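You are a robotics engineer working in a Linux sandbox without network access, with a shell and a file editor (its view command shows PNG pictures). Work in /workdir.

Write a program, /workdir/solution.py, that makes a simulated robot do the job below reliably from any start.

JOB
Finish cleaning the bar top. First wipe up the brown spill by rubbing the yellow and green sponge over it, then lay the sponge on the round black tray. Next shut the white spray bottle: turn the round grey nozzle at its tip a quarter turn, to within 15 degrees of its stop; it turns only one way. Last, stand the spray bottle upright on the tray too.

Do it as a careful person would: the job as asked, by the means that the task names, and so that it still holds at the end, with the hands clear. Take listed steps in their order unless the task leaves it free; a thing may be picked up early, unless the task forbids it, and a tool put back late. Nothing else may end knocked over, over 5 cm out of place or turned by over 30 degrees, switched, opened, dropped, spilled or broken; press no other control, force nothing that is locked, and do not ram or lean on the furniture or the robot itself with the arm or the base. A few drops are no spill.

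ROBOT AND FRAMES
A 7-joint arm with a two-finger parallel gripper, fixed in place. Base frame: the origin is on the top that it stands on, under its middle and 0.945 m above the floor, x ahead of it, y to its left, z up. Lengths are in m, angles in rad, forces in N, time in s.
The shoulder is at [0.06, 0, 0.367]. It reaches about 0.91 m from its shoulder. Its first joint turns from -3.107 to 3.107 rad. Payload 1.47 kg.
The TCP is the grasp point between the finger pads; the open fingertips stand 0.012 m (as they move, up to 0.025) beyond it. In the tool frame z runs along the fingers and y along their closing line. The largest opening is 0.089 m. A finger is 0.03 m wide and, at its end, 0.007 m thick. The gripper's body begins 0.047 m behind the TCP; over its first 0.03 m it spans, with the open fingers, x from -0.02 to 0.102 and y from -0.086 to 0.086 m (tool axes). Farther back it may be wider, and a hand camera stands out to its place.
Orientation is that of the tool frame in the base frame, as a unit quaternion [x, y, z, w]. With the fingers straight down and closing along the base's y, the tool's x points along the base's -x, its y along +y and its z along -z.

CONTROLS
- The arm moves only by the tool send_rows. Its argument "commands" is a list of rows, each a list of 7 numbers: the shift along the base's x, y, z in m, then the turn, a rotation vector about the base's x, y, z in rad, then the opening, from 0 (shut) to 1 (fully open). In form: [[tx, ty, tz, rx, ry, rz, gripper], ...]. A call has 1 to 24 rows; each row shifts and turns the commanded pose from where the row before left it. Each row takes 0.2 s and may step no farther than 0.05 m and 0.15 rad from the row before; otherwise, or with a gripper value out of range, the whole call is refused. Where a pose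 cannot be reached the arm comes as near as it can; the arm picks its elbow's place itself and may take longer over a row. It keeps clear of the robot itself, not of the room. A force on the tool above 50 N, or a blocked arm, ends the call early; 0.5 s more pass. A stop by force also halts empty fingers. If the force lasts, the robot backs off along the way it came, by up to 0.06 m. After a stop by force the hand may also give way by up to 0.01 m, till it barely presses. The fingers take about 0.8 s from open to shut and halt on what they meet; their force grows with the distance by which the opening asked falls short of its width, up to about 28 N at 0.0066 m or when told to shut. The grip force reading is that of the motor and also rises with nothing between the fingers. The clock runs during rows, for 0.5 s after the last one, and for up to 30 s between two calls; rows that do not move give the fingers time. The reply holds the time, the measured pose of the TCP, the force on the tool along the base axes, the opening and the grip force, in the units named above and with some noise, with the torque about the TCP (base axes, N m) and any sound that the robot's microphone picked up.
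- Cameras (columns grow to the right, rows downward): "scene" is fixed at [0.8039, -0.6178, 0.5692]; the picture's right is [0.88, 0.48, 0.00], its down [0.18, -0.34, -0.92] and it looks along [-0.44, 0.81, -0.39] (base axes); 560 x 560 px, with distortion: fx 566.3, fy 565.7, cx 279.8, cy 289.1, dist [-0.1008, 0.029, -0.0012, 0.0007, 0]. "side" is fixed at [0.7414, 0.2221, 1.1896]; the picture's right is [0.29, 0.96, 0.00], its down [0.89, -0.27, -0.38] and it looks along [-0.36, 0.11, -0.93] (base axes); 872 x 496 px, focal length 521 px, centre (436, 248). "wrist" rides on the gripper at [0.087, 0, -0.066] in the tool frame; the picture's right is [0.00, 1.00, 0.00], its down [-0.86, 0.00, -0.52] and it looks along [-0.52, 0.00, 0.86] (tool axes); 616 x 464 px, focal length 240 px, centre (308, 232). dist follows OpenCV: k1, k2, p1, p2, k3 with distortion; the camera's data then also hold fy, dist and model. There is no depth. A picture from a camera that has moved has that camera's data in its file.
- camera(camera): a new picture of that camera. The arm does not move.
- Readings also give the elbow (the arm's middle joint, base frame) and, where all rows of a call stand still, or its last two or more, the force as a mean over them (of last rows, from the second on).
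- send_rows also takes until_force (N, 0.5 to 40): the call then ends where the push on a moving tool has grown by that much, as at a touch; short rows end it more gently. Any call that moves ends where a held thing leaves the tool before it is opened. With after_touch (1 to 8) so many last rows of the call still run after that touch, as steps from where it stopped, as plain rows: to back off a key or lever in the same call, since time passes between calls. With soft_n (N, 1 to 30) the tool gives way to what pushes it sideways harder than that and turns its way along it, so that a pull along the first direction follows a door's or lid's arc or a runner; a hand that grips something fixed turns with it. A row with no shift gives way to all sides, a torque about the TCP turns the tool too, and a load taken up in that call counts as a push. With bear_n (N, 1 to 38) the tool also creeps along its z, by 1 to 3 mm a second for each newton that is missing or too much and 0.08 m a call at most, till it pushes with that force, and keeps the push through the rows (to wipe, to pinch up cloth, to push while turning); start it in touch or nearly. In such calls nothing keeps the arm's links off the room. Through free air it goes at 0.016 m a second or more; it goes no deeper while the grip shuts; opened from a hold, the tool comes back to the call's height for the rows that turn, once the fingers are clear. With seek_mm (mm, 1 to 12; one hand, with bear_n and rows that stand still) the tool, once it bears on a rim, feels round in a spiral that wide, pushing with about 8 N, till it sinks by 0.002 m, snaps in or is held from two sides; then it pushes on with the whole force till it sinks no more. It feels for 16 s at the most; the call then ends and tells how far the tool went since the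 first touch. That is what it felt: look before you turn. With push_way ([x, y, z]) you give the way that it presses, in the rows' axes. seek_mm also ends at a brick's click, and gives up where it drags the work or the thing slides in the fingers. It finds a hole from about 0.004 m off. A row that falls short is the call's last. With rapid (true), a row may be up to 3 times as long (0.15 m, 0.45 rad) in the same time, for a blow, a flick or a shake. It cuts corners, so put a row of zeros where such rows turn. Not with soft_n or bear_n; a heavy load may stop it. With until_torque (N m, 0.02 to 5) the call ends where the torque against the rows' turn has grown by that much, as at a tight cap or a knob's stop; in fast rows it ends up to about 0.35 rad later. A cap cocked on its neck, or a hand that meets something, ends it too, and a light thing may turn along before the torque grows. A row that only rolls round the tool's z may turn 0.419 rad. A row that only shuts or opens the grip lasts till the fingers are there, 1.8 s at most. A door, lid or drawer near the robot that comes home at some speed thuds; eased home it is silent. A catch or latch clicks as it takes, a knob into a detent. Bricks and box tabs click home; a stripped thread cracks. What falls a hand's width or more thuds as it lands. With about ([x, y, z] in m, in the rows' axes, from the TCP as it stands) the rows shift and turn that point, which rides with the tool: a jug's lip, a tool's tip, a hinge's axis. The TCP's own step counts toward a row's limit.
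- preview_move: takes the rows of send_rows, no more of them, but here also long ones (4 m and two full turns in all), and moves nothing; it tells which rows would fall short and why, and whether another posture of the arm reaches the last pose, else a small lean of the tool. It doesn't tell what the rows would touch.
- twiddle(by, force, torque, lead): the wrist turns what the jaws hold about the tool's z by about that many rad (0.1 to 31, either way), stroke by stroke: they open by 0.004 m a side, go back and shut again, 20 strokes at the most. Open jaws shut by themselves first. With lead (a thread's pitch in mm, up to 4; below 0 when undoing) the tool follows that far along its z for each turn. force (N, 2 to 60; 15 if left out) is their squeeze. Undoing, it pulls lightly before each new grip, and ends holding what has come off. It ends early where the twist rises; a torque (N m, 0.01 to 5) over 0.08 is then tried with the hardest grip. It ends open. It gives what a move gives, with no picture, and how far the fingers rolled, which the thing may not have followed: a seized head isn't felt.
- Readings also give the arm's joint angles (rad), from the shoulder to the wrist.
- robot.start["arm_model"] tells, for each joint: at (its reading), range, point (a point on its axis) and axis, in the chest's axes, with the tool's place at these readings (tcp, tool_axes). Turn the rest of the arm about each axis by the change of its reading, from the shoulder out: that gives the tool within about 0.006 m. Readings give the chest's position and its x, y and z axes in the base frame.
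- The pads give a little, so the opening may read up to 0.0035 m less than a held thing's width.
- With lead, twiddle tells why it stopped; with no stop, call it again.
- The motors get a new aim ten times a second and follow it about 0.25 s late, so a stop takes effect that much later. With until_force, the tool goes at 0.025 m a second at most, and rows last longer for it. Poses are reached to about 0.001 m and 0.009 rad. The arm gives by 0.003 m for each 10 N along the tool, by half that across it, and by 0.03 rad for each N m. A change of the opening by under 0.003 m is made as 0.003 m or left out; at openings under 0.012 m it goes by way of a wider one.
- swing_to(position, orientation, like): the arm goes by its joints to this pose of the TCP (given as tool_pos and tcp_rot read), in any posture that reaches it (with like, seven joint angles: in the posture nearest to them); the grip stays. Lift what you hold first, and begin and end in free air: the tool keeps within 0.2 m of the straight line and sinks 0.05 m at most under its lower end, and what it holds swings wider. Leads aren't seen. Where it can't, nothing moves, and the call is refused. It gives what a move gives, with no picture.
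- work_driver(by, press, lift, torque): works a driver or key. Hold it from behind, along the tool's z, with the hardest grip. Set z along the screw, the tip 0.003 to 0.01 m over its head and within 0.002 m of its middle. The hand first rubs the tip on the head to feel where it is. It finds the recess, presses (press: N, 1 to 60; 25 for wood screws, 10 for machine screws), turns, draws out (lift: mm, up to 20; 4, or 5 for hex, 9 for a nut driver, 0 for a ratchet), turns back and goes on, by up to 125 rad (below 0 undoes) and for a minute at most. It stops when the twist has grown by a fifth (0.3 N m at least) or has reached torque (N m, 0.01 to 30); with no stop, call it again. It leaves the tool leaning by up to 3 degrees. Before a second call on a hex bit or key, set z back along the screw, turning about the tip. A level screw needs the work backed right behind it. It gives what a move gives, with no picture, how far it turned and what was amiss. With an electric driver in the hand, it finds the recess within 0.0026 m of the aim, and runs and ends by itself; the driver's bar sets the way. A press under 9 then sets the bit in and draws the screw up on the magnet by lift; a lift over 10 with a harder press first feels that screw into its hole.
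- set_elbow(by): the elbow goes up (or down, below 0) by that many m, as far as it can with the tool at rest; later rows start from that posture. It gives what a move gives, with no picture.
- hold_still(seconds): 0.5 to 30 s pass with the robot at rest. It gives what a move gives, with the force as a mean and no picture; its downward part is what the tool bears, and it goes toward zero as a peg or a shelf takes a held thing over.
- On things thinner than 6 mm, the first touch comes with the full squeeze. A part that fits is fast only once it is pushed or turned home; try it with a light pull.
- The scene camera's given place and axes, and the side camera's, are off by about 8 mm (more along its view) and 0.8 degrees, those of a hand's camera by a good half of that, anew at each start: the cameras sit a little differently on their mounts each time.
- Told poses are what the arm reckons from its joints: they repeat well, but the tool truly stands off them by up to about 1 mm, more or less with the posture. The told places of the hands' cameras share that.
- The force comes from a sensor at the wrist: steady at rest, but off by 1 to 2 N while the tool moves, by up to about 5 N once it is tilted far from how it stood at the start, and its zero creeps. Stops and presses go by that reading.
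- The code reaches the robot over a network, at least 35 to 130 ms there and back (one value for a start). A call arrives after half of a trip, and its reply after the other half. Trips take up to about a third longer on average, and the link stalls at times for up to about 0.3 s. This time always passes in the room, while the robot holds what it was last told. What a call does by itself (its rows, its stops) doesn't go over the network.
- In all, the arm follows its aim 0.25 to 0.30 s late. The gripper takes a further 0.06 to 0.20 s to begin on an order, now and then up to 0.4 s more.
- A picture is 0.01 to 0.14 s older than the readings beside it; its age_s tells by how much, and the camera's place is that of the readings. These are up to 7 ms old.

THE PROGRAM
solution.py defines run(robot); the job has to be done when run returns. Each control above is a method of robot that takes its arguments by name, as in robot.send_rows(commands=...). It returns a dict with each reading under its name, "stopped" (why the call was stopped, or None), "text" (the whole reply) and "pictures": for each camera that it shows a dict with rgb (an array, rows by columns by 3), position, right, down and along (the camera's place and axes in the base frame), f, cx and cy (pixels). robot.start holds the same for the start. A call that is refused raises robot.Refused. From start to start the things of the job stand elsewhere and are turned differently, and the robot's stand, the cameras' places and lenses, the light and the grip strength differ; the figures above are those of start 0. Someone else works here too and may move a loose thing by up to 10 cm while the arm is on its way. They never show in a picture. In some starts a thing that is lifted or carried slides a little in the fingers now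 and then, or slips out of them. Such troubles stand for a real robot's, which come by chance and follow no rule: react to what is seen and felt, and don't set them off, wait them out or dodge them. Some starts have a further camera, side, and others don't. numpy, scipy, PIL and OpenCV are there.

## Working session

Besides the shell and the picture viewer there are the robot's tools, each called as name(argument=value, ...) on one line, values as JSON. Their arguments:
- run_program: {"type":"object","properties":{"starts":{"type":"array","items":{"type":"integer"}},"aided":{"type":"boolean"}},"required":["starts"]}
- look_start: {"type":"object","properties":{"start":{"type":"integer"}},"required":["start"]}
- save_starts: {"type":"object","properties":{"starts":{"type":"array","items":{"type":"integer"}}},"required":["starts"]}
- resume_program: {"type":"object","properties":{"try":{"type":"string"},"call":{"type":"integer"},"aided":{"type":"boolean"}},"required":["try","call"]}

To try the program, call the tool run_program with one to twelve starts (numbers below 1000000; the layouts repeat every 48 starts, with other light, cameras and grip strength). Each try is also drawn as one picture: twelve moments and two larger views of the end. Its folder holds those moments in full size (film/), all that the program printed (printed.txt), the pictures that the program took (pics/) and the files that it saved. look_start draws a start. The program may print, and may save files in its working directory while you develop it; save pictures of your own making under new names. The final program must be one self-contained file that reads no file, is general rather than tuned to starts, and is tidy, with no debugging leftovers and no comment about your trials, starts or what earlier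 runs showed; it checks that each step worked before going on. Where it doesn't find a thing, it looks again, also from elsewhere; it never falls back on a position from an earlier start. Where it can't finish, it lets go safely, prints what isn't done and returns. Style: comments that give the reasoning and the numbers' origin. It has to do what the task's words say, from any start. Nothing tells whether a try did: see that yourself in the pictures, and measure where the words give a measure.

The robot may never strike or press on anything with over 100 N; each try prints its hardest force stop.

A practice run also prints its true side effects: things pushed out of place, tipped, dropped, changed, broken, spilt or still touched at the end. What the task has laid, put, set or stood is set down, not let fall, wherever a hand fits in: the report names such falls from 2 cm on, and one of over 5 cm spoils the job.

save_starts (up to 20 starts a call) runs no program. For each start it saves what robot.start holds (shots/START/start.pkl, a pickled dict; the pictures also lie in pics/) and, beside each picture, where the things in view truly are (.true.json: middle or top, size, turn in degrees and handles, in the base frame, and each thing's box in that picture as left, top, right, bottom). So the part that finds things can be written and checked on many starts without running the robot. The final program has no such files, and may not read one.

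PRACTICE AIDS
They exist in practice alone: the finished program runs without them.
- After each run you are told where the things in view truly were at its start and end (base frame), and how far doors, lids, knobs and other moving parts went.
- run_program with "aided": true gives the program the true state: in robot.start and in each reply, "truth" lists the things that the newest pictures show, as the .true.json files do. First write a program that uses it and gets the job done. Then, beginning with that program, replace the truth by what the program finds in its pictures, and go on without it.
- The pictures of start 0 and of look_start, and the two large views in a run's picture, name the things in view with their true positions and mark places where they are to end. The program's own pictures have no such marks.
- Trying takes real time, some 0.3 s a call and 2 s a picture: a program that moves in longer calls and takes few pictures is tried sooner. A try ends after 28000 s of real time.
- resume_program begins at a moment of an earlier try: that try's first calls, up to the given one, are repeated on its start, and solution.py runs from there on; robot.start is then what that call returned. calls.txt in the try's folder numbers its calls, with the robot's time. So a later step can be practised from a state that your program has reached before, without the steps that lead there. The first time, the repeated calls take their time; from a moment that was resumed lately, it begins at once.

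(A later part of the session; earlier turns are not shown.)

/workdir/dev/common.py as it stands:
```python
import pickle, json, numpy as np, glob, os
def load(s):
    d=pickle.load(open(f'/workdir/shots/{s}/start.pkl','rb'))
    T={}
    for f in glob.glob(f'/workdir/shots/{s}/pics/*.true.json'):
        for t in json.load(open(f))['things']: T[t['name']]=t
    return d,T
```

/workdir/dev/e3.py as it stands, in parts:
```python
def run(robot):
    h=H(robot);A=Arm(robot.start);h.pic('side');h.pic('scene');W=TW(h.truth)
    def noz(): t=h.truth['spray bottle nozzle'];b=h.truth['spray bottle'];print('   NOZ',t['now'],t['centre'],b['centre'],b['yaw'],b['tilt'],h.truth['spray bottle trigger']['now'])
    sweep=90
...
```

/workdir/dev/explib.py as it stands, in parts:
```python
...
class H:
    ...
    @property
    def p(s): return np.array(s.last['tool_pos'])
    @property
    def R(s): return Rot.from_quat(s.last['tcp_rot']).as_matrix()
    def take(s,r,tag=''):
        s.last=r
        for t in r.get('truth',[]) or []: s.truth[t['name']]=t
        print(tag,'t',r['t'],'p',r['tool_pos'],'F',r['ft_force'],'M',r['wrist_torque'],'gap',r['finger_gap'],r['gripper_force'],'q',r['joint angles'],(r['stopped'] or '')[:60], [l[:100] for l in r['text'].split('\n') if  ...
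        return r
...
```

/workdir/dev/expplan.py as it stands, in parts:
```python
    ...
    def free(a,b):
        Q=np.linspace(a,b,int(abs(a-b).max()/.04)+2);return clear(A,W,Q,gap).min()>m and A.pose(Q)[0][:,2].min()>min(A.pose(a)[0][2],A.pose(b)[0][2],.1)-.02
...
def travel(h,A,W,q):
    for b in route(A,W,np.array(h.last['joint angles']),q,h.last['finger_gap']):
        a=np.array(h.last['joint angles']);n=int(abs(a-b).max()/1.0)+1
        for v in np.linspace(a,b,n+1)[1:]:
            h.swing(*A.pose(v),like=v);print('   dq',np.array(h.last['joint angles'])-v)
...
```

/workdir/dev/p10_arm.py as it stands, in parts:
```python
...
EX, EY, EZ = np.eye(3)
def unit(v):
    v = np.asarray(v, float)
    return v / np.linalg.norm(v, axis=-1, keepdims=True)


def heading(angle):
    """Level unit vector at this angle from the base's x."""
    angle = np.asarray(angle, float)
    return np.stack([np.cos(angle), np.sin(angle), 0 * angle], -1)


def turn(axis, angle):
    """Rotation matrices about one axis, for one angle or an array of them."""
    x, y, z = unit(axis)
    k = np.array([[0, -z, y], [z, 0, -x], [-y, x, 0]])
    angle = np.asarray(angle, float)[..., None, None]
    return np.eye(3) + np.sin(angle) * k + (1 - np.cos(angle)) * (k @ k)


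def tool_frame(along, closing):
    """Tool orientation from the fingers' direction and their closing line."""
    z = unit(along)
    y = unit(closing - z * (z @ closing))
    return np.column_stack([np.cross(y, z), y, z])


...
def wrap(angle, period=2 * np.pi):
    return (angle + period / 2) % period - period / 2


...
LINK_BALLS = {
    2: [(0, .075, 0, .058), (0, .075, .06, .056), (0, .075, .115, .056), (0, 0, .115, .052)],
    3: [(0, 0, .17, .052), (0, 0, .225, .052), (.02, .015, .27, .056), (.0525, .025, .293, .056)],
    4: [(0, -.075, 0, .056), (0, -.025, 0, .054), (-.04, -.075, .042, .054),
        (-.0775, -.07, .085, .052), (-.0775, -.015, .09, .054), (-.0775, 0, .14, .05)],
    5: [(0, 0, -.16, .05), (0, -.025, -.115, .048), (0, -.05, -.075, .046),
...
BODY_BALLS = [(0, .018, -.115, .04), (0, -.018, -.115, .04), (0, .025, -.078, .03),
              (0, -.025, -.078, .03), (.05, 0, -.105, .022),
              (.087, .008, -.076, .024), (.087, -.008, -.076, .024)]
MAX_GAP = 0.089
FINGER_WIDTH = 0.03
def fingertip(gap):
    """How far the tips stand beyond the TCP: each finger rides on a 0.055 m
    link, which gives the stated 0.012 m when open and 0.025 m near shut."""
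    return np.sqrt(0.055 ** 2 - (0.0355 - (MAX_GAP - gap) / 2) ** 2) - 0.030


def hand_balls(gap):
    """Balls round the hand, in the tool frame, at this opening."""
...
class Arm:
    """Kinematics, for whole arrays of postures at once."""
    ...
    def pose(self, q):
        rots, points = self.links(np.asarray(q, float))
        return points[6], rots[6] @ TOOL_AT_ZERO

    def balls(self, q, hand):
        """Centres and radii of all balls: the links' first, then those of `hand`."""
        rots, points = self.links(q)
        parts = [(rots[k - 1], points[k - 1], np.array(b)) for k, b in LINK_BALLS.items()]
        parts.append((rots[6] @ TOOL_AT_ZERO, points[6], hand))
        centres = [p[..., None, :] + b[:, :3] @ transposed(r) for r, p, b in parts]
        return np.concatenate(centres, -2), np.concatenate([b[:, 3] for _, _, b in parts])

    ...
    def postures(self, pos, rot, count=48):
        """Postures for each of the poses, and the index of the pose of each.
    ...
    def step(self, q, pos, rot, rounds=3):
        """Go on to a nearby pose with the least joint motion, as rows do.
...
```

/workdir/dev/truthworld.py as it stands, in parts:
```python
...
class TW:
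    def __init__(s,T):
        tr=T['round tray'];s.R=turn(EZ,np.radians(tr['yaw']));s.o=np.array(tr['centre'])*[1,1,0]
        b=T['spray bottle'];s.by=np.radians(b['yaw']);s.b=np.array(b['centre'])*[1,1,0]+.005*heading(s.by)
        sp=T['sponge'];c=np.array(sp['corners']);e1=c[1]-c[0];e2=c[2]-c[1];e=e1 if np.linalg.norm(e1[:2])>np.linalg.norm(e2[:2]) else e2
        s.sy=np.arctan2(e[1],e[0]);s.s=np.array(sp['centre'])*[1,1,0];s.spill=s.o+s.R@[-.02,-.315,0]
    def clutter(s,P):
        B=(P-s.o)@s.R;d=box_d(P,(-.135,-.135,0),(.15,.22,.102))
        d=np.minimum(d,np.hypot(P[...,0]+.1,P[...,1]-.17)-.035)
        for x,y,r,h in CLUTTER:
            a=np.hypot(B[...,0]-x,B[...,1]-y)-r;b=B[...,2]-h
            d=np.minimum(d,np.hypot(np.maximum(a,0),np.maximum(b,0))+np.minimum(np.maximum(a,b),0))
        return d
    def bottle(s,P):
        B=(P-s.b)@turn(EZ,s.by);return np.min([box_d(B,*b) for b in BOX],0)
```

View /workdir/dev/v.png

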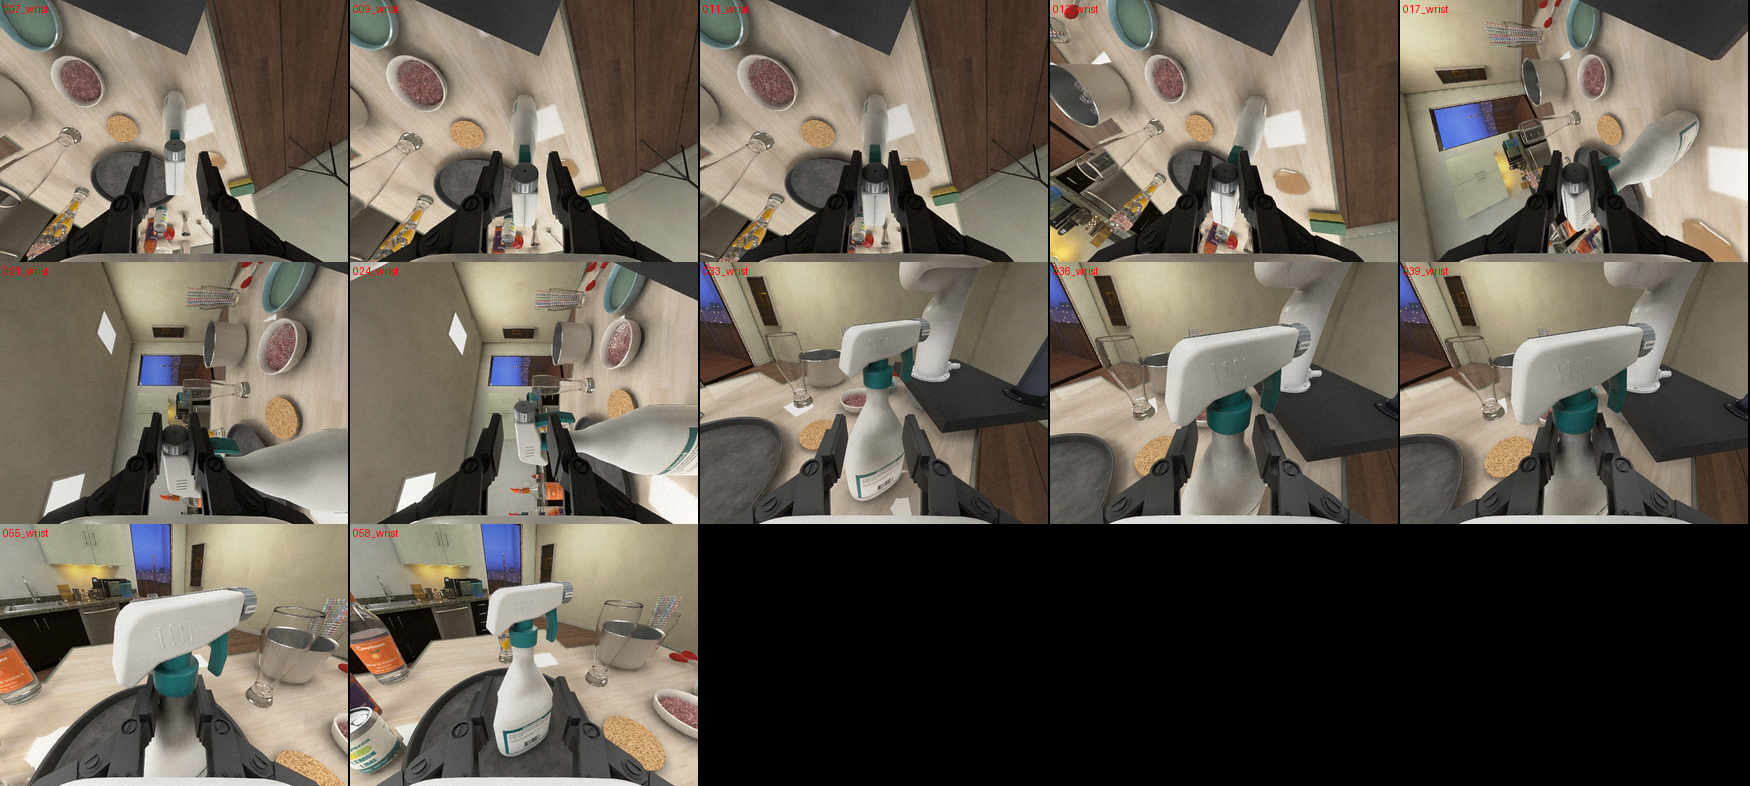

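```bash
cd /workdir/dev; cat > p20_room.py <<'E'
# ---------------------------------------------------------------- the things

# Sizes of the job's things, measured from rectified close views.
SPONGE = np.array([0.09, 0.06, 0.032])
SCOURER = 0.007                  # thickness of its green layer
TRAY_RADIUS, TRAY_RIM, TRAY_FLOOR = 0.175, 0.024, 0.004
TRAY_FLAT = 0.15                 # radius of the level part
# The bottle's frame: origin on the bar under the neck, x from nozzle to tail.
NOZZLE_Z, NOZZLE_RADIUS = 0.259, 0.012
NOZZLE_TIP, NOZZLE_ROOT = -0.0605, -0.046
NECK_Z, COLLAR_Z = 0.19, 0.216
BOTTLE_BOXES = np.array([        # body, shoulder, neck, head, trigger and tail
    [(-.052, -.029, 0), (.052, .029, .115)], [(-.036, -.024, 0), (.036, .024, .15)],
    [(-.02, -.018, 0), (.02, .018, .228)], [(-.061, -.012, .238), (.042, .012, .271)],
    [(-.05, -.006, .198), (.042, .006, .24)]])
BOTTLE_BALLS = np.array([(x, 0, z, .031) for x in (-.024, .024) for z in (.031, .07, .11)]
                        + [(-.04, 0, .25, .022), (.02, 0, .25, .022)])
# The robot's own stand: the plate it is bolted to, and the camera pole on it.
PLATE = np.array([(-0.135, -0.135, 0.0), (0.15, 0.22, 0.102)])
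POLE, POLE_RADIUS, COLUMN_RADIUS = np.array([-0.1, 0.17]), 0.04, 0.06
TALLEST = 0.36                   # nothing on the bar is taller than a spirit bottle


class Thing(NamedTuple):
    """Something that rests on the bar or the tray."""
    place: np.ndarray            # middle of its underside
    yaw: float = 0.0
    rest: str = "flat"           # for the sponge: which face it lies on

    def to_base(self, points):
        return self.place + np.asarray(points) @ turn(EZ, self.yaw).T

    def to_own(self, points):
        return (points - self.place) @ turn(EZ, self.yaw)


def level_distance(a, b):
    return np.linalg.norm((np.asarray(a) - b)[..., :2], axis=-1)


def box_distance(points, low, high):
    out = np.maximum(low - points, points - high)
    return np.linalg.norm(np.maximum(out, 0), axis=-1) + np.minimum(out.max(-1), 0)


# ---------------------------------------------------------------- planning

N_LINK = sum(len(balls) for balls in LINK_BALLS.values())
N_UPPER = len(LINK_BALLS[2]) + len(LINK_BALLS[3])
N_BODY = N_LINK + len(BODY_BALLS)
# The hand's place is known to a millimetre or two, the elbow's only to about
# 0.02 m, so the hand's clearance counts for that much more.
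HAND_BONUS = 0.02
ROOMY = 0.055                    # more clearance than this earns nothing
TIGHT = 0.022                    # less than this rules a plan out
MIN_SLACK = 0.16                 # nearer a limit, rows start to shift the elbow


class Trouble(Exception):
    """A step did not work; it may be tried again after a new look."""


class Stage(NamedTuple):
    """The state of the hand at one pose of a plan."""
    gap: float
    held: np.ndarray = np.zeros((0, 4))   # balls round a held thing, tool frame
    touch: str = ""                       # "bar" or "bottle": what fingers may touch
    carrying_bottle: bool = False


class Plan(NamedTuple):
    index: int                   # which of the candidate paths
    posture: np.ndarray          # at its first pose
    clearance: float


class Room:
    """What the arm must keep clear of, and plans that do so."""

    GRID_LOW, GRID_STEP = np.array([-0.3, -1.05, 0.0]), 0.01
    GRID_SHAPE = (146, 211, 46)

    def __init__(self, arm):
        self.arm = arm
        self.clutter = None      # grid of distances, once the bar has been surveyed
        self.bottle = self.tray = None
        self.random = np.random.default_rng(0)

    def clutter_distance(self, points):
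        if self.clutter is None:
            return np.hypot(np.maximum(points[..., 2] - TALLEST, 0),
                            np.maximum(0.25 - level_distance(points, self.arm.shoulder), 0))
        cells = np.moveaxis((points - self.GRID_LOW) / self.GRID_STEP, -1, 0)
        above = np.maximum(cells[2] - self.GRID_SHAPE[2] + 1, 0) * self.GRID_STEP
        return ndimage.map_coordinates(self.clutter, cells, order=1, mode="nearest") + above

    def fixed_distance(self, points):
        """Distance to everything but the bar top, the bottle and the arm."""
        d = np.minimum(self.clutter_distance(points), box_distance(points, *PLATE))
        d = np.minimum(d, np.linalg.norm(points[..., :2] - POLE, axis=-1) - POLE_RADIUS)
        if self.tray is not None:
            off_rim = abs(level_distance(points, self.tray.place) - TRAY_RADIUS + 0.008) - 0.008
            d = np.minimum(d, np.hypot(np.maximum(off_rim, 0),
                                       np.maximum(points[..., 2] - TRAY_RIM, 0)))
        return d

    def bottle_distance(self, points):
        own = self.bottle.to_own(points)
        return np.min([box_distance(own, *box) for box in BOTTLE_BOXES], 0)

    def clearance(self, q, stage):
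        """The least clearance of arm, hand and load, for each posture."""
        centre, radius = self.arm.balls(q, np.vstack([hand_balls(stage.gap), stage.held]))
        d = self.fixed_distance(centre)
        upto = N_BODY if stage.touch == "bar" or stage.carrying_bottle else None
        d[..., :upto] = np.minimum(d[..., :upto], centre[..., :upto, 2])
        if self.bottle is not None and not stage.carrying_bottle:
            upto = N_BODY if stage.touch == "bottle" else None
            d[..., :upto] = np.minimum(d[..., :upto], self.bottle_distance(centre[..., :upto, :]))
        outer = centre[..., N_UPPER:, :]
        column = np.hypot(level_distance(outer, self.arm.shoulder),
                          np.maximum(outer[..., 2] - self.arm.shoulder[2], 0)) - COLUMN_RADIUS
        d[..., N_UPPER:] = np.minimum(d[..., N_UPPER:], column)
        d[..., N_LINK:] += HAND_BONUS
        # The upper arm against the wrist and all beyond it.
        first = N_LINK - len(LINK_BALLS[6])
        apart = np.linalg.norm(centre[..., first:, None, :] - centre[..., None, :N_UPPER, :], axis=-1)
        d[..., first:] = np.minimum(d[..., first:], (apart - radius[:N_UPPER]).min(-1))
        return (d - radius).min(-1)

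    def plan(self, paths, stages, now, costs=0.0, start=None):
        """The best of several tool paths (lists of poses, one per stage) and
        the posture to begin it in, or None. Each is followed from many
        postures, or from `start` alone. Clearance counts most, then room in the
        joints, then nearness to the posture `now`; `costs` are in metres."""
        pos = np.array([[p for p, _ in path] for path in paths])
        rot = np.array([[r for _, r in path] for path in paths])
        if start is None:
            first, index = self.arm.postures(pos[:, 0], rot[:, 0])
        else:
            first, index = np.tile(start, (len(paths), 1)), np.arange(len(paths))
        q, slack, clear = first, self.arm.slack(first), np.full(len(first), ROOMY)
        least_slack = MIN_SLACK if start is None else MIN_SLACK / 2
        for k, stage in enumerate(stages):
            q, miss = self.arm.step(q, pos[index, k], rot[index, k])
            slack = np.minimum(slack, np.where(miss < 0.001, self.arm.slack(q), 0))
            first, index, q, slack, clear = (
                v[slack > least_slack] for v in (first, index, q, slack, clear))
            if len(q):
                clear = np.minimum(clear, self.clearance(q, stage))
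            first, index, q, slack, clear = (
                v[clear > (TIGHT if start is None else TIGHT / 2)]
                for v in (first, index, q, slack, clear))
            if not len(q):
                return None
        merit = (clear + 0.04 * np.minimum(slack, 0.45) - (costs + np.zeros(len(paths)))[index]
                 - 0.003 * np.linalg.norm(first - now, axis=1))
        best = merit.argmax()
        return Plan(index[best], first[best], clear[best])

    def route(self, start, goal, stage):
        """Postures between which the joints can move linearly in free air
        (two random trees, grown till they meet, then pulled straight)."""
        ends = np.array([start, goal])
        at_ends = self.clearance(ends, stage) - 0.004
        end_slack = min(0.08, self.arm.slack(ends).min() - 0.01)

        def last_free(a, b):
            """The share of the way from a to b that is free."""
            share = np.linspace(0, 1, int(abs(a - b).max() / 0.04) + 2)
            q = a + share[:, None] * (b - a)
            # Ask for 0.045 m, and for less only next to an end that has less.
            from_ends = np.linalg.norm(q[:, None] - ends, axis=-1)
            need = np.minimum(0.045, (at_ends + 0.025 * from_ends).min(1))
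            bad = (self.clearance(q, stage) < need) | (self.arm.slack(q) < end_slack)
            return share[max(bad.argmax() - 2, 0)] if bad.any() else 1.0

        trees = [[[start]], [[goal]]]            # each node is its way from the root
        way = [start, goal] if last_free(start, goal) == 1 else None
        for k in range(1500):
            if way:
                break
            aim = (start + self.random.random() * (goal - start)
                   + self.random.normal(size=7) * min(0.3 + k / 60, 1.5))
            aim = np.clip(aim, self.arm.low + 0.1, self.arm.high - 0.1)
            reached = []
            for tree in (trees[k % 2], trees[1 - k % 2]):
                node = min(tree, key=lambda n: np.abs(n[-1] - aim).sum())
                share = last_free(node[-1], aim)
                if share == 0:
                    break
                aim = node[-1] + share * (aim - node[-1])
                tree.append(node + [aim])
                reached.append(tree[-1])
            if len(reached) == 2 and share == 1:
                way = reached[k % 2] + reached[1 - k % 2][-2::-1]
        if not way:
            raise Trouble("no free way for the arm")
        for _ in range(60):
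            if len(way) == 2:
                break
            i, j = sorted(self.random.choice(len(way) - 1, 2, replace=False))
            a, b = (way[n] + self.random.choice([0, 0.5, 1]) * (way[n + 1] - way[n]) for n in (i, j))
            if last_free(a, b) == 1:
                way = way[:i + 1] + [a, b] + way[j + 1:]
                way = [q for n, q in enumerate(way) if n == 0 or abs(q - way[n - 1]).max() > 1e-9]
        kept = [0]
        while kept[-1] < len(way) - 1:
            kept.append(next(j for j in range(len(way) - 1, kept[-1], -1)
                             if j == kept[-1] + 1 or last_free(way[kept[-1]], way[j]) == 1))
        return [way[j] for j in kept[1:]]


E
cat > p00_head.py <<'E'
from functools import cached_property
from typing import NamedTuple

import cv2
import numpy as np
from scipy import ndimage, optimize
from scipy.spatial.transform import Rotation

E
cat > t4.py <<'E'
from common import *
exec(open('p00_head.py').read()+open('p10_arm.py').read()+open('p20_room.py').read())
np.set_printoptions(precision=2,suppress=True,linewidth=200)
d,T=load(0);A=Arm(d);Rm=Room(A)
for q in [(0,-.5,0,1.85,0,1.6,1.4),(0,-.55,0,1.9,0,1.6,-1.4),(0,-.5,0,1.85,0,1.3,0),(0,.25,0,1.05,0,1.3,0),(0,.3,0,1.0,0,1.45,0),(0,-.6,0,1.9,0,1.55,0),(0,.3,0,1.0,.5,1.4,.7),(0,-.6,0,1.9,.5,1.5,1.4),(0,-.6,0,1.9,-.5,1.5,1.4)]:
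    q=np.array(q);p,R=A.pose(q);print(q,p,'cam',p+R@[.087,0,-.066],'along',R@[-.52,0,.86],'up',R@[.86,0,.52],Rm.clearance(q,Stage(.089)))
E
python3 t4.py
```

```text
[ 0.   -0.5   0.    1.85  0.    1.6   1.4 ] [0.4  0.   0.57] cam [ 0.41 -0.09  0.64] along [ 0.08  0.51 -0.86] up [ 0.24 -0.85 -0.48] 0.04550577512746381
[ 0.   -0.55  0.    1.9   0.    1.6  -1.4 ] [0.39 0.   0.57] cam [0.39 0.09 0.63] along [ 0.08 -0.51 -0.86] up [ 0.24  0.85 -0.48] 0.04185573552144902
[ 0.   -0.5   0.    1.85  0.    1.3   0.  ] [0.47 0.   0.62] cam [0.51 0.   0.72] along [-0.05  0.   -1.  ] up [ 1.    0.   -0.05] 0.04550577512746381
[0.   0.25 0.   1.05 0.   1.3  0.  ] [0.69 0.   0.63] cam [0.73 0.   0.73] along [-0.  0. -1.] up [ 1.  0. -0.] 0.08811292271091764
[0.   0.3  0.   1.   0.   1.45 0.  ] [0.67 0.   0.6 ] cam [0.73 0.   0.69] along [-0.15  0.   -0.99] up [ 0.99  0.   -0.15] 0.08811292271091764
[ 0.   -0.6   0.    1.9   0.    1.55  0.  ] [0.39 0.   0.59] cam [0.46 0.   0.68] along [-0.25  0.   -0.97] up [ 0.97  0.   -0.25] 0.038397170917760064
[0.  0.3 0.  1.  0.5 1.4 0.7] [0.67 0.11 0.63] cam [0.71 0.02 0.69] along [-0.06  0.73 -0.68] up [ 0.87 -0.29 -0.4 ] 0.08811292271091764
[ 0.  -0.6  0.   1.9  0.5  1.5  1.4] [0.39 0.12 0.63] cam [0.4  0.01 0.65] along [ 0.11  0.86 -0.5 ] up [ 0.4  -0.5  -0.77] 0.038397170917760064
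[ 0.  -0.6  0.   1.9 -0.5  1.5  1.4] [ 0.39 -0.12  0.63] cam [ 0.38 -0.16  0.73] along [ 0.24  0.04 -0.97] up [ 0.19 -0.99  0.01] 0.038397170917760064
```

```bash
cd /workdir/dev; cat > p40_hand.py <<'E'
# ---------------------------------------------------------------- moving

def between(a, b, share):
    """The pose that far along the straight way from pose a to pose b."""
    spin = Rotation.from_matrix(b[1] @ a[1].T).as_rotvec()
    return a[0] + share * (b[0] - a[0]), Rotation.from_rotvec(share * spin).as_matrix() @ a[1]


def pose_change(a, b):
    return b[0] - a[0], Rotation.from_matrix(b[1] @ a[1].T).as_rotvec()


def shifted(pose, by):
    return pose[0] + by, pose[1]


def backed_off(pose, distance):
    return shifted(pose, -distance * pose[1][:, 2])


class Hand:
    """The robot's controls, in terms of poses, postures and openings."""

    ROW_TIME = 0.2

    def __init__(self, robot, arm, room):
        self.robot, self.arm, self.room = robot, arm, room
        self.reading = robot.start
        self.opening = MAX_GAP
        self.mount = Mount()

    @property
    def pose(self):
        return (np.array(self.reading["tool_pos"]),
                Rotation.from_quat(self.reading["tcp_rot"]).as_matrix())

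    @property
    def posture(self):
        return np.array(self.reading["joint angles"])

    @property
    def gap(self):
        return self.reading["finger_gap"]

    @property
    def squeeze(self):
        return self.reading["gripper_force"]

    def call(self, control, **arguments):
        try:
            self.reading = getattr(self.robot, control)(**arguments)
        except self.robot.Refused as refusal:
            raise Trouble(f"{control} was refused: {refusal}") from refusal
        return self.reading["stopped"]

    def send(self, steps, **options):
        """Run rows of shift and turn; gives the reason if they ended early."""
        rows = [[*map(float, step), self.opening / MAX_GAP] for step in steps]
        for first in range(0, len(rows), 24):
            stopped = self.call("send_rows", commands=rows[first:first + 24], **options)
            if stopped:
                return stopped
        return None

    def follow(self, poses, speed=0.1, spin=0.45, origin=None, **options):
        """Go straight from pose to pose, at these speeds (m/s, rad/s). With
        `origin` the steps are taken as if the tool began there."""
        steps = []
        for a, b in zip([origin or self.pose] + list(poses), poses):
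            shift, twist = pose_change(a, b)
            seconds = max(np.linalg.norm(shift) / speed, np.linalg.norm(twist) / spin)
            count = int(seconds / self.ROW_TIME) + 1
            steps += [np.concatenate([shift, twist]) / count] * count
        return self.send(steps, **options)

    def move(self, poses, **options):
        """Like follow, where nothing should end the move early."""
        stopped = self.follow(poses, **options)
        if stopped:
            raise Trouble(f"a move ended early: {stopped}")

    def grip(self, opening):
        if opening != self.opening or abs(self.gap - opening) > 0.004:
            self.opening = opening
            self.send(np.zeros((2, 6)))

    def load(self):
        """The downward force on the tool, as a mean at rest."""
        return -np.mean([self.rest()["ft_force"][2] for _ in range(2)])

    def rest(self):
        self.call("hold_still", seconds=0.5)
        return self.reading

    def travel(self, goal, stage=None):
        """Bring the arm into a posture through free air. Short swings keep
        the robot on the planned line; if it strays, the way is planned anew."""
        stage = stage or Stage(self.gap)
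        for _ in range(4):
            if abs(self.posture - goal).max() < 0.01:
                return
            if all(self.swing(corner) for corner in self.room.route(self.posture, goal, stage)):
                return
        raise Trouble("the arm does not take the planned posture")

    def swing(self, goal):
        start = self.posture
        weights = np.array([1, 1, 1, 1, 0.7, 0.7, 0.4])   # wrist joints sweep less
        count = int((abs(goal - start) * weights).max() / 0.7) + 1
        for q in np.linspace(start, goal, count + 1)[1:]:
            pos, rot = self.arm.pose(q)
            stopped = self.call("swing_to", position=pos.tolist(), like=q.tolist(),
                                orientation=Rotation.from_matrix(rot).as_quat().tolist())
            if stopped:
                raise Trouble(f"a swing ended early: {stopped}")
            if abs(self.posture - q).max() > 0.25:
                return False
        return True

    def picture(self):
        """A view from the hand camera, once the arm has settled."""
        self.rest()
        picture = self.robot.camera(camera="wrist")["pictures"]["wrist"]
        return View(picture, self.mount, self.arm.balls(self.posture, hand_balls(self.gap)))


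E
cat > p50_job.py <<'E'
# ---------------------------------------------------------------- the job

CAMERA_PLACE = np.array([0.087, 0, -0.066])
# Things are best seen 12 degrees above the picture's middle, clear of the fingers.
SIGHT_LINE = np.array([-0.33, 0, 0.944])
CARRY = TRAY_RIM + 0.018         # loads ride just above the tray's rim
SPONGE_GRIP = 0.039              # squashes the 0.06 m sponge with about 8 N
SPONGE_BALLS = np.array([(x, y, 0.016, 0.018) for x in (-.03, 0, .03) for y in (-.015, .015)])
NOZZLE_GAP, NECK_GAP, PRESS_GAP = 0.042, 0.052, 0.025


def camera_poses(target, distances, elevations, azimuths):
    """Tool poses that aim the camera at a point, and the azimuth of each."""
    poses, sides = [], []
    for distance, elevation, azimuth in product(distances, np.radians(elevations), azimuths):
        out = np.cos(elevation) * heading(azimuth) + np.sin(elevation) * EZ
        level = tool_frame(-out, heading(azimuth + np.pi / 2))
        for roll in np.radians(np.arange(0, 360, 60)):
            rot = level @ turn(EZ, roll) @ tool_frame(SIGHT_LINE, EY).T
            poses.append((target + distance * out - rot @ CAMERA_PLACE, rot))
            sides.append(azimuth)
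    return poses, np.array(sides)


def holding(thing, grip):
    """The tool's pose, for a grip given in the thing's own frame."""
    return thing.to_base(grip[0]), turn(EZ, thing.yaw) @ grip[1]


def held_balls(balls, grip):
    return np.column_stack([(balls[:, :3] - grip[0]) @ grip[1], balls[:, 3]])


def carry_path(start, goal, grip, height=CARRY, count=7):
    """Tool poses that carry a thing level from above one place to above another."""
    return [holding(Thing((start.place + share * (goal.place - start.place)) * [1, 1, 0] + height * EZ,
                          start.yaw + share * (goal.yaw - start.yaw)), grip)
            for share in np.linspace(0, 1, count)]


def lowest_corner(rot, gap):
    """From the TCP to the middle between the fingertips' lowest corners."""
    side = -np.sign(np.round(rot[2, 0], 6)) * FINGER_WIDTH / 2
    return rot @ np.array([side, 0, fingertip(gap)])


def sponge_grips():
    """Grips across the sponge's width, leaning up to 30 degrees along it. The
    tips stay 0.009 m above its underside: it squashes 0.005 m in wiping."""
    grips, costs = [], []
    for lean, flip in product(np.radians([0, 15, -15, 30, -30]), (1, -1)):
        rot = tool_frame(np.sin(lean) * EX - np.cos(lean) * EZ, flip * EY)
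        pads = -(fingertip(SPONGE_GRIP) - 0.011) * rot[:, 2]
        grips.append((pads * [1, 1, 0] + (0.009 - lowest_corner(rot, SPONGE_GRIP)[2]) * EZ, rot))
        costs.append(0.012 * abs(lean))
    return grips, costs


def wipe_track(spill, yaw):
    """Zigzag of sponge places over the spill's points. It moves broadside on,
    in lanes a third of its length apart, and its middle reaches the spill's ends."""
    frame = Thing(spill.mean(0), yaw)
    own = frame.to_own(spill)
    low, high = own.min(0), own.max(0)
    middle = (low + high) / 2
    half = max((high[0] - low[0]) / 2 - 0.024, 0.004)
    stroke = max((high[1] - low[1]) / 2, 0.025)
    lanes = np.linspace(-half, half, int(np.ceil(2 * half / 0.032)) + 1)
    return [Thing(frame.to_base(middle + [lane, end * (-1) ** k * stroke, 0]), yaw)
            for k, lane in enumerate(lanes) for end in (-1, 1)]


def nozzle_grip(slant, roll, flip):
    """Pads on the nozzle's sides, in the bottle's frame. Slant 0 comes from the
    front, 90 degrees square to the axis; the whole is rolled about the axis. The
    fingers' leading corner stays 0.003 m short of the head."""
    along = np.cos(slant) * EX - np.sin(slant) * EZ
    across = np.sin(slant) * EX + np.cos(slant) * EZ
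    past_axis = 0.009 * np.cos(2 * slant) if slant else FINGER_WIDTH / 2
    corner = np.array([NOZZLE_ROOT - 0.003, 0, past_axis])
    tcp = corner - FINGER_WIDTH / 2 * across - fingertip(2 * NOZZLE_RADIUS) * along
    return NOZZLE_Z * EZ + turn(EX, roll) @ tcp, turn(EX, roll) @ tool_frame(along, flip * EY)


def neck_grips():
    """Level grips on the neck, just under the collar, which then bears the
    bottle if it slides. None comes within 60 degrees of the trigger."""
    grips, costs = [], []
    for side, dip in product(np.radians(np.arange(-120, 121, 20)), np.radians([0, 12])):
        along = -np.cos(dip) * heading(side) - np.sin(dip) * EZ
        rot = tool_frame(along, heading(side + np.pi / 2))
        if abs(side) > np.radians(50):
            grips.append((NECK_Z * EZ - 0.011 * along, rot))
            costs.append(0.02 * dip)
    return grips, costs


class Job:
    def __init__(self, robot):
        self.arm = Arm(robot.start)
        self.room = Room(self.arm)
        self.hand = Hand(robot, self.arm, self.room)
        self.sponge = self.spill = self.bar = None
        self.grip = None         # how the sponge or the bottle is held, in its own frame
        self.holds = ""

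    # ------------------------------------------------------------ looking

    def plan(self, paths, stages, costs=0.0, from_here=False):
        now = self.hand.posture
        return self.room.plan(paths, stages, now, costs, now if from_here else None)

    def look_from(self, poses, costs=0.0):
        """Take a picture from the best of these poses; gives it and the index."""
        plan = self.plan([[pose] for pose in poses], [Stage(self.hand.gap)], costs)
        if plan is None:
            raise Trouble("no place to look from")
        self.hand.travel(plan.posture)
        return self.hand.picture(), plan.index

    def overview(self, place, count=1):
        """Pictures of a place's surroundings from high up, from different sides."""
        poses, sides = camera_poses(place, (0.45, 0.55), (50, 70), np.radians(np.arange(0, 360, 45)))
        views, costs = [], np.zeros(len(poses))
        for _ in range(count):
            view, index = self.look_from(poses, costs)
            views.append(view)
            costs = costs + 0.05 * (abs(wrap(sides - sides[index])) < 1.2)
        return views

    def sweep(self, offset):
        """Pictures of all that lies within reach, from about 0.65 m up: out along
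        an inner arc and back along an outer one. The hand is rolled and leant
        differently for each, which the camera's calibration needs."""
        hand = self.hand
        if self.room.clutter is None and hand.pose[0][2] < 0.52:
            hand.move([shifted(hand.pose, (0.52 - hand.pose[0][2]) * EZ)], speed=0.15)
        way = 1 if hand.posture[0] > 0 else -1
        inner = [(way * (turned + offset), -0.55, 0, 1.9, -0.3 * roll, 1.7, roll) for turned, roll
                 in zip((1.0, 0.5, 0, -0.5, -1.0), way * np.array([-1.5, 0, 1.5, 0, -1.5]))]
        outer = [(way * (turned + offset), 0.35, 0, 1.05, -0.25 * roll, 1.5, roll) for turned, roll
                 in zip((-0.95, -0.5, 0, 0.5, 0.95), way * np.array([0, -1.0, 0, 1.0, 0]))]
        views = []
        for posture in inner + outer:
            hand.travel(np.array(posture, float))
            views.append(hand.picture())
        return views

    def survey(self):
        """Calibrate the camera, find the four things and map the rest."""
        room, views = self.room, []
        self.hand.grip(MAX_GAP)
        for offset in (0, 0.25, -0.25):
            views += self.sweep(offset)
            calibrated = self.hand.mount.calibrate(views)
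            room.tray, room.bottle = find_tray(views), find_bottle(views)
            self.sponge, self.spill = find_sponge(views), find_spill(views)
            missing = [name for name, thing in (("tray", room.tray), ("bottle", room.bottle),
                                                ("sponge", self.sponge), ("spill", self.spill))
                       if thing is None]
            if calibrated and not missing:
                self.bar, room.clutter = map_bar(views, room, self.sponge, self.spill)
                return
        raise Trouble("not found: " + (", ".join(missing) or "the camera's mounting"))

    def relocate(self, find, last, name):
        """Look for a thing round its last place, then everywhere."""
        for look in (lambda: self.overview(last.place), lambda: self.overview(last.place, 3),
                     lambda: self.sweep(0.1)):
            thing = find(look())
            if thing is not None:
                return thing
        raise Trouble(f"the {name} is not to be seen")

    def see_sponge(self):
        """Update the sponge from where the hand is; tells whether it lies as thought."""
        before = self.sponge
        self.sponge = find_sponge([self.hand.picture()])
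        if self.sponge is None:
            self.sponge = before
            self.sponge = self.relocate(find_sponge, before, "sponge")
            return False
        turned = wrap(self.sponge.yaw - before.yaw, np.pi)
        self.sponge = self.sponge._replace(yaw=before.yaw + turned)
        return (level_distance(self.sponge.place, before.place) < 0.012 and abs(turned) < 0.2
                and self.sponge.rest == before.rest)

    # ------------------------------------------------------------ the sponge

    def plan_pickup(self, sponge):
        """A grip on the sponge from which the spill can be wiped, with its plan."""
        paths, costs, options = [], [], []
        for (grip, cost), turned in product(zip(*sponge_grips()), np.radians([0, 40, -40, 80, -80, 120, -120])):
            pose, track = holding(sponge, grip), wipe_track(self.spill, sponge.yaw + turned)
            paths.append([shifted(pose, 0.065 * EZ), pose] + carry_path(sponge, track[0], grip, count=5)
                         + [holding(place, grip) for place in track[:2] + track[-2:]])
            costs.append(cost + 0.003 * abs(turned))
            options.append(grip)
        plan = self.plan(paths, [Stage(MAX_GAP, touch="bar")] * 2 + [Stage(SPONGE_GRIP, touch="bar")] * 9,
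                         np.array(costs))
        return plan and (options[plan.index], plan)

    def take_sponge(self):
        hand = self.hand
        for _ in range(10):
            flat = self.sponge.rest in ("flat", "flipped")
            pickup = flat and self.plan_pickup(self.sponge)
            if not pickup or pickup[1].clearance < 0.03 and self.drag_goal() is not None:
                self.drag_sponge() if flat else self.topple_sponge()
                continue
            grip, plan = pickup
            hand.grip(MAX_GAP)
            hand.travel(plan.posture)
            if not self.see_sponge():
                continue
            pose = holding(self.sponge, grip)
            above = shifted(pose, 0.065 * EZ)
            hand.move([shifted(pose, 0.04 * EZ)])
            if hand.follow([pose], speed=0.025, until_force=6):
                hand.move([above])
                self.see_sponge()
                continue
            hand.grip(SPONGE_GRIP)
            if hand.squeeze > 3:
                self.grip, self.holds = grip, "sponge"
                hand.follow([shifted(pose, CARRY * EZ)], speed=0.06)
                if self.has_sponge():
                    return
            self.holds = ""
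            hand.grip(MAX_GAP)
            hand.move([above])
            self.see_sponge()
        raise Trouble("the sponge could not be picked up")

    def has_sponge(self):
        """Empty fingers at this opening read no force; on the sponge, about 8 N."""
        return self.hand.squeeze > 2.5 and self.hand.gap > SPONGE_GRIP - 0.004

    def held_thing(self):
        """Where the held thing is now, going by the grip."""
        pos, rot = self.hand.pose
        own = rot @ self.grip[1].T
        return Thing(pos - own @ self.grip[0], np.arctan2(own[1, 0], own[0, 0]))

    def drag_goal(self):
        """The nearest place on the way to the spill where the sponge can be
        gripped with room to spare, else the best one short of the spill."""
        sponge, best, best_clearance = self.sponge, None, 0
        way = unit((self.spill.mean(0) - sponge.place) * [1, 1, 0])
        for distance in np.arange(0.03, 0.45, 0.025):
            there = sponge._replace(place=sponge.place + distance * way)
            if box_distance(there.to_own(self.spill), -SPONGE / 2, SPONGE / 2).min() < -0.01 or (
                    best is not None and box_distance(there.to_own(self.spill), -SPONGE / 2, SPONGE / 2).min() < 0.003):
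                break
            pickup = self.plan_pickup(there)
            if pickup and pickup[1].clearance > best_clearance + 0.004:
                best, best_clearance = there, pickup[1].clearance
                if best_clearance > 0.045:
                    break
        return best

    def drag_sponge(self):
        """Draw the sponge towards the spill under two fingertips: the hand
        reaches farther that way, and fits into tighter corners."""
        sponge, goal = self.sponge, self.drag_goal()
        if goal is None:
            raise Trouble("no place from which the sponge could be gripped")
        shift = goal.place - sponge.place
        # Pressed behind its middle it slides; pressed ahead of it, it slowly rolls
        # over, so that is done only for want of reach, and for a short way.
        for ahead, length in ((-0.008, 1), (-0.008, 0.06), (-0.001, 0.04), (0.007, 0.025), (0.014, 0.018)):
            stroke = unit(shift) * min(length, np.linalg.norm(shift) + 0.006)
            if self.press_and_draw(sponge.place + ahead * unit(shift) + SPONGE[2] * EZ, stroke):
                return
        raise Trouble("the sponge is out of reach")

    def topple_sponge(self):
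        """Roll a sponge that stands on a narrow side back onto a broad one."""
        sponge = self.sponge
        height = SPONGE[1] if sponge.rest == "side" else SPONGE[0]
        across = heading(sponge.yaw + np.pi / 2)
        inward = np.sign(across @ (self.room.tray.place - sponge.place)) * across
        for way in (inward, -inward):
            if self.press_and_draw(sponge.place + 0.008 * way + height * EZ, height * way):
                return
        raise Trouble("the sponge stands on its side, out of reach")

    def press_and_draw(self, point, stroke):
        """Press on the sponge at this point and draw along; False if out of reach."""
        hand, paths, costs = self.hand, [], []
        outward = np.arctan2(*(point - self.arm.shoulder)[1::-1])
        for side, lean, flip in product(np.radians([0, 15, -15, 35, -35, 90, -90, 135, -135, 180]),
                                        np.radians([12, 25, 35, 43, 50, 58]), (1, -1)):
            rot = tool_frame(np.sin(lean) * heading(outward + side) - np.cos(lean) * EZ,
                             flip * heading(outward + side + np.pi / 2))
            pose = (point - 0.005 * EZ - lowest_corner(rot, PRESS_GAP), rot)
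            paths.append([shifted(pose, 0.05 * EZ)] + [shifted(pose, s * stroke) for s in np.linspace(0, 1, 6)]
                         + [shifted(pose, stroke + 0.05 * EZ)])
            costs.append(0.01 * lean + 0.01 * (rot[2, 0] < 0))    # the camera sees more from above
        plan = self.plan(paths, [Stage(PRESS_GAP, touch="bar")] * 8, np.array(costs))
        if plan is None:
            return False
        hand.grip(PRESS_GAP)
        hand.travel(plan.posture)
        before = self.sponge
        if self.see_sponge():
            pressed = shifted(paths[plan.index][1], self.sponge.place - before.place)
            hand.move([shifted(pressed, 0.017 * EZ)])
            hand.follow([shifted(pressed, -0.004 * EZ)], speed=0.02, until_force=3)
            hand.follow([shifted(hand.pose, stroke)], speed=0.05, bear_n=4, push_way=[0, 0, -1])
            hand.move([shifted(hand.pose, 0.05 * EZ)])
            self.sponge = self.sponge._replace(place=self.sponge.place + stroke)
            self.see_sponge()
        return True

    def carry_sponge(self, goals, costs, onward):
        """Carry the sponge low over the bar to above the best of the goals, from
        which `onward(goal)` lists the places that it has to reach next."""
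        hand, here = self.hand, self.held_thing()
        stage = Stage(SPONGE_GRIP, held_balls(SPONGE_BALLS, self.grip), "bar")
        paths = [carry_path(here, goal, self.grip) + [holding(p, self.grip) for p in onward(goal)]
                 for goal in goals]
        plan = self.plan(paths, [stage] * len(paths[0]), costs, from_here=True)
        if plan is not None and plan.clearance > TIGHT:
            hand.follow(paths[plan.index][:7])
        else:
            # The arm needs another posture for it.
            plan = self.plan([path[6:] for path in paths], [stage] * len(paths[0][6:]), costs)
            if plan is None:
                raise Trouble("no way to carry the sponge")
            hand.travel(plan.posture, stage._replace(touch=""))
        self.check_sponge()
        if level_distance(hand.pose[0], paths[plan.index][6][0]) > 0.01:
            raise Trouble("the carry ended early")
        return goals[plan.index]

    def check_sponge(self):
        if not self.has_sponge():
            self.sponge, self.holds = self.held_thing()._replace(place=self.held_thing().place * [1, 1, 0]), ""
            raise Trouble("the sponge slipped out")

    def wipe(self):
        """Rub over the spill, there and back, till no brown is left."""
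        hand = self.hand
        for _ in range(4):
            if self.holds != "sponge":
                self.take_sponge()
            turns = np.radians([0, 20, -20, 40, -40, 60, -60, 80, -80, 100, -100, 120, -120])
            goals = [wipe_track(self.spill, self.held_thing().yaw + t)[0] for t in turns]

            def corners(goal):
                track = wipe_track(self.spill, goal.yaw)
                return track[:2] + track[-2:]

            goal = self.carry_sponge(goals, 0.003 * abs(turns), corners)
            track = [holding(place, self.grip) for place in wipe_track(self.spill, goal.yaw)]
            hand.move([shifted(track[0], 0.018 * EZ)])
            hand.follow([shifted(track[0], -0.004 * EZ)], speed=0.02, until_force=3)
            self.check_sponge()
            # 6 N keeps the whole underside on the bar and the fingertips off it.
            hand.follow(track[1:] + track[-2::-1], speed=0.06, origin=track[0],
                        bear_n=6, push_way=[0, 0, -1])
            self.check_sponge()
            hand.follow([shifted(hand.pose, CARRY * EZ)], speed=0.06)
            self.check_sponge()
            left = self.spill_left()
            if left is None:
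                return
            self.spill = left
        raise Trouble("some of the spill is still there")

    def spill_left(self):
        """What is left of the spill, seen past the sponge from two places, since
        the lamps' glare can hide it from one."""
        hand, middle, views = self.hand, self.spill.mean(0), []
        rot = hand.pose[1]
        stage = Stage(SPONGE_GRIP, held_balls(SPONGE_BALLS, self.grip))
        sight = rot @ np.array([-0.18, 0, 0.984])    # 21 degrees above the picture's middle
        for side in (-1, 1, 0):
            options = list(product((0.2, 0.25), (0.06, 0.03, 0)))
            poses = [(middle + sight * height / sight[2] + side * aside * rot[:, 1] - rot @ CAMERA_PLACE, rot)
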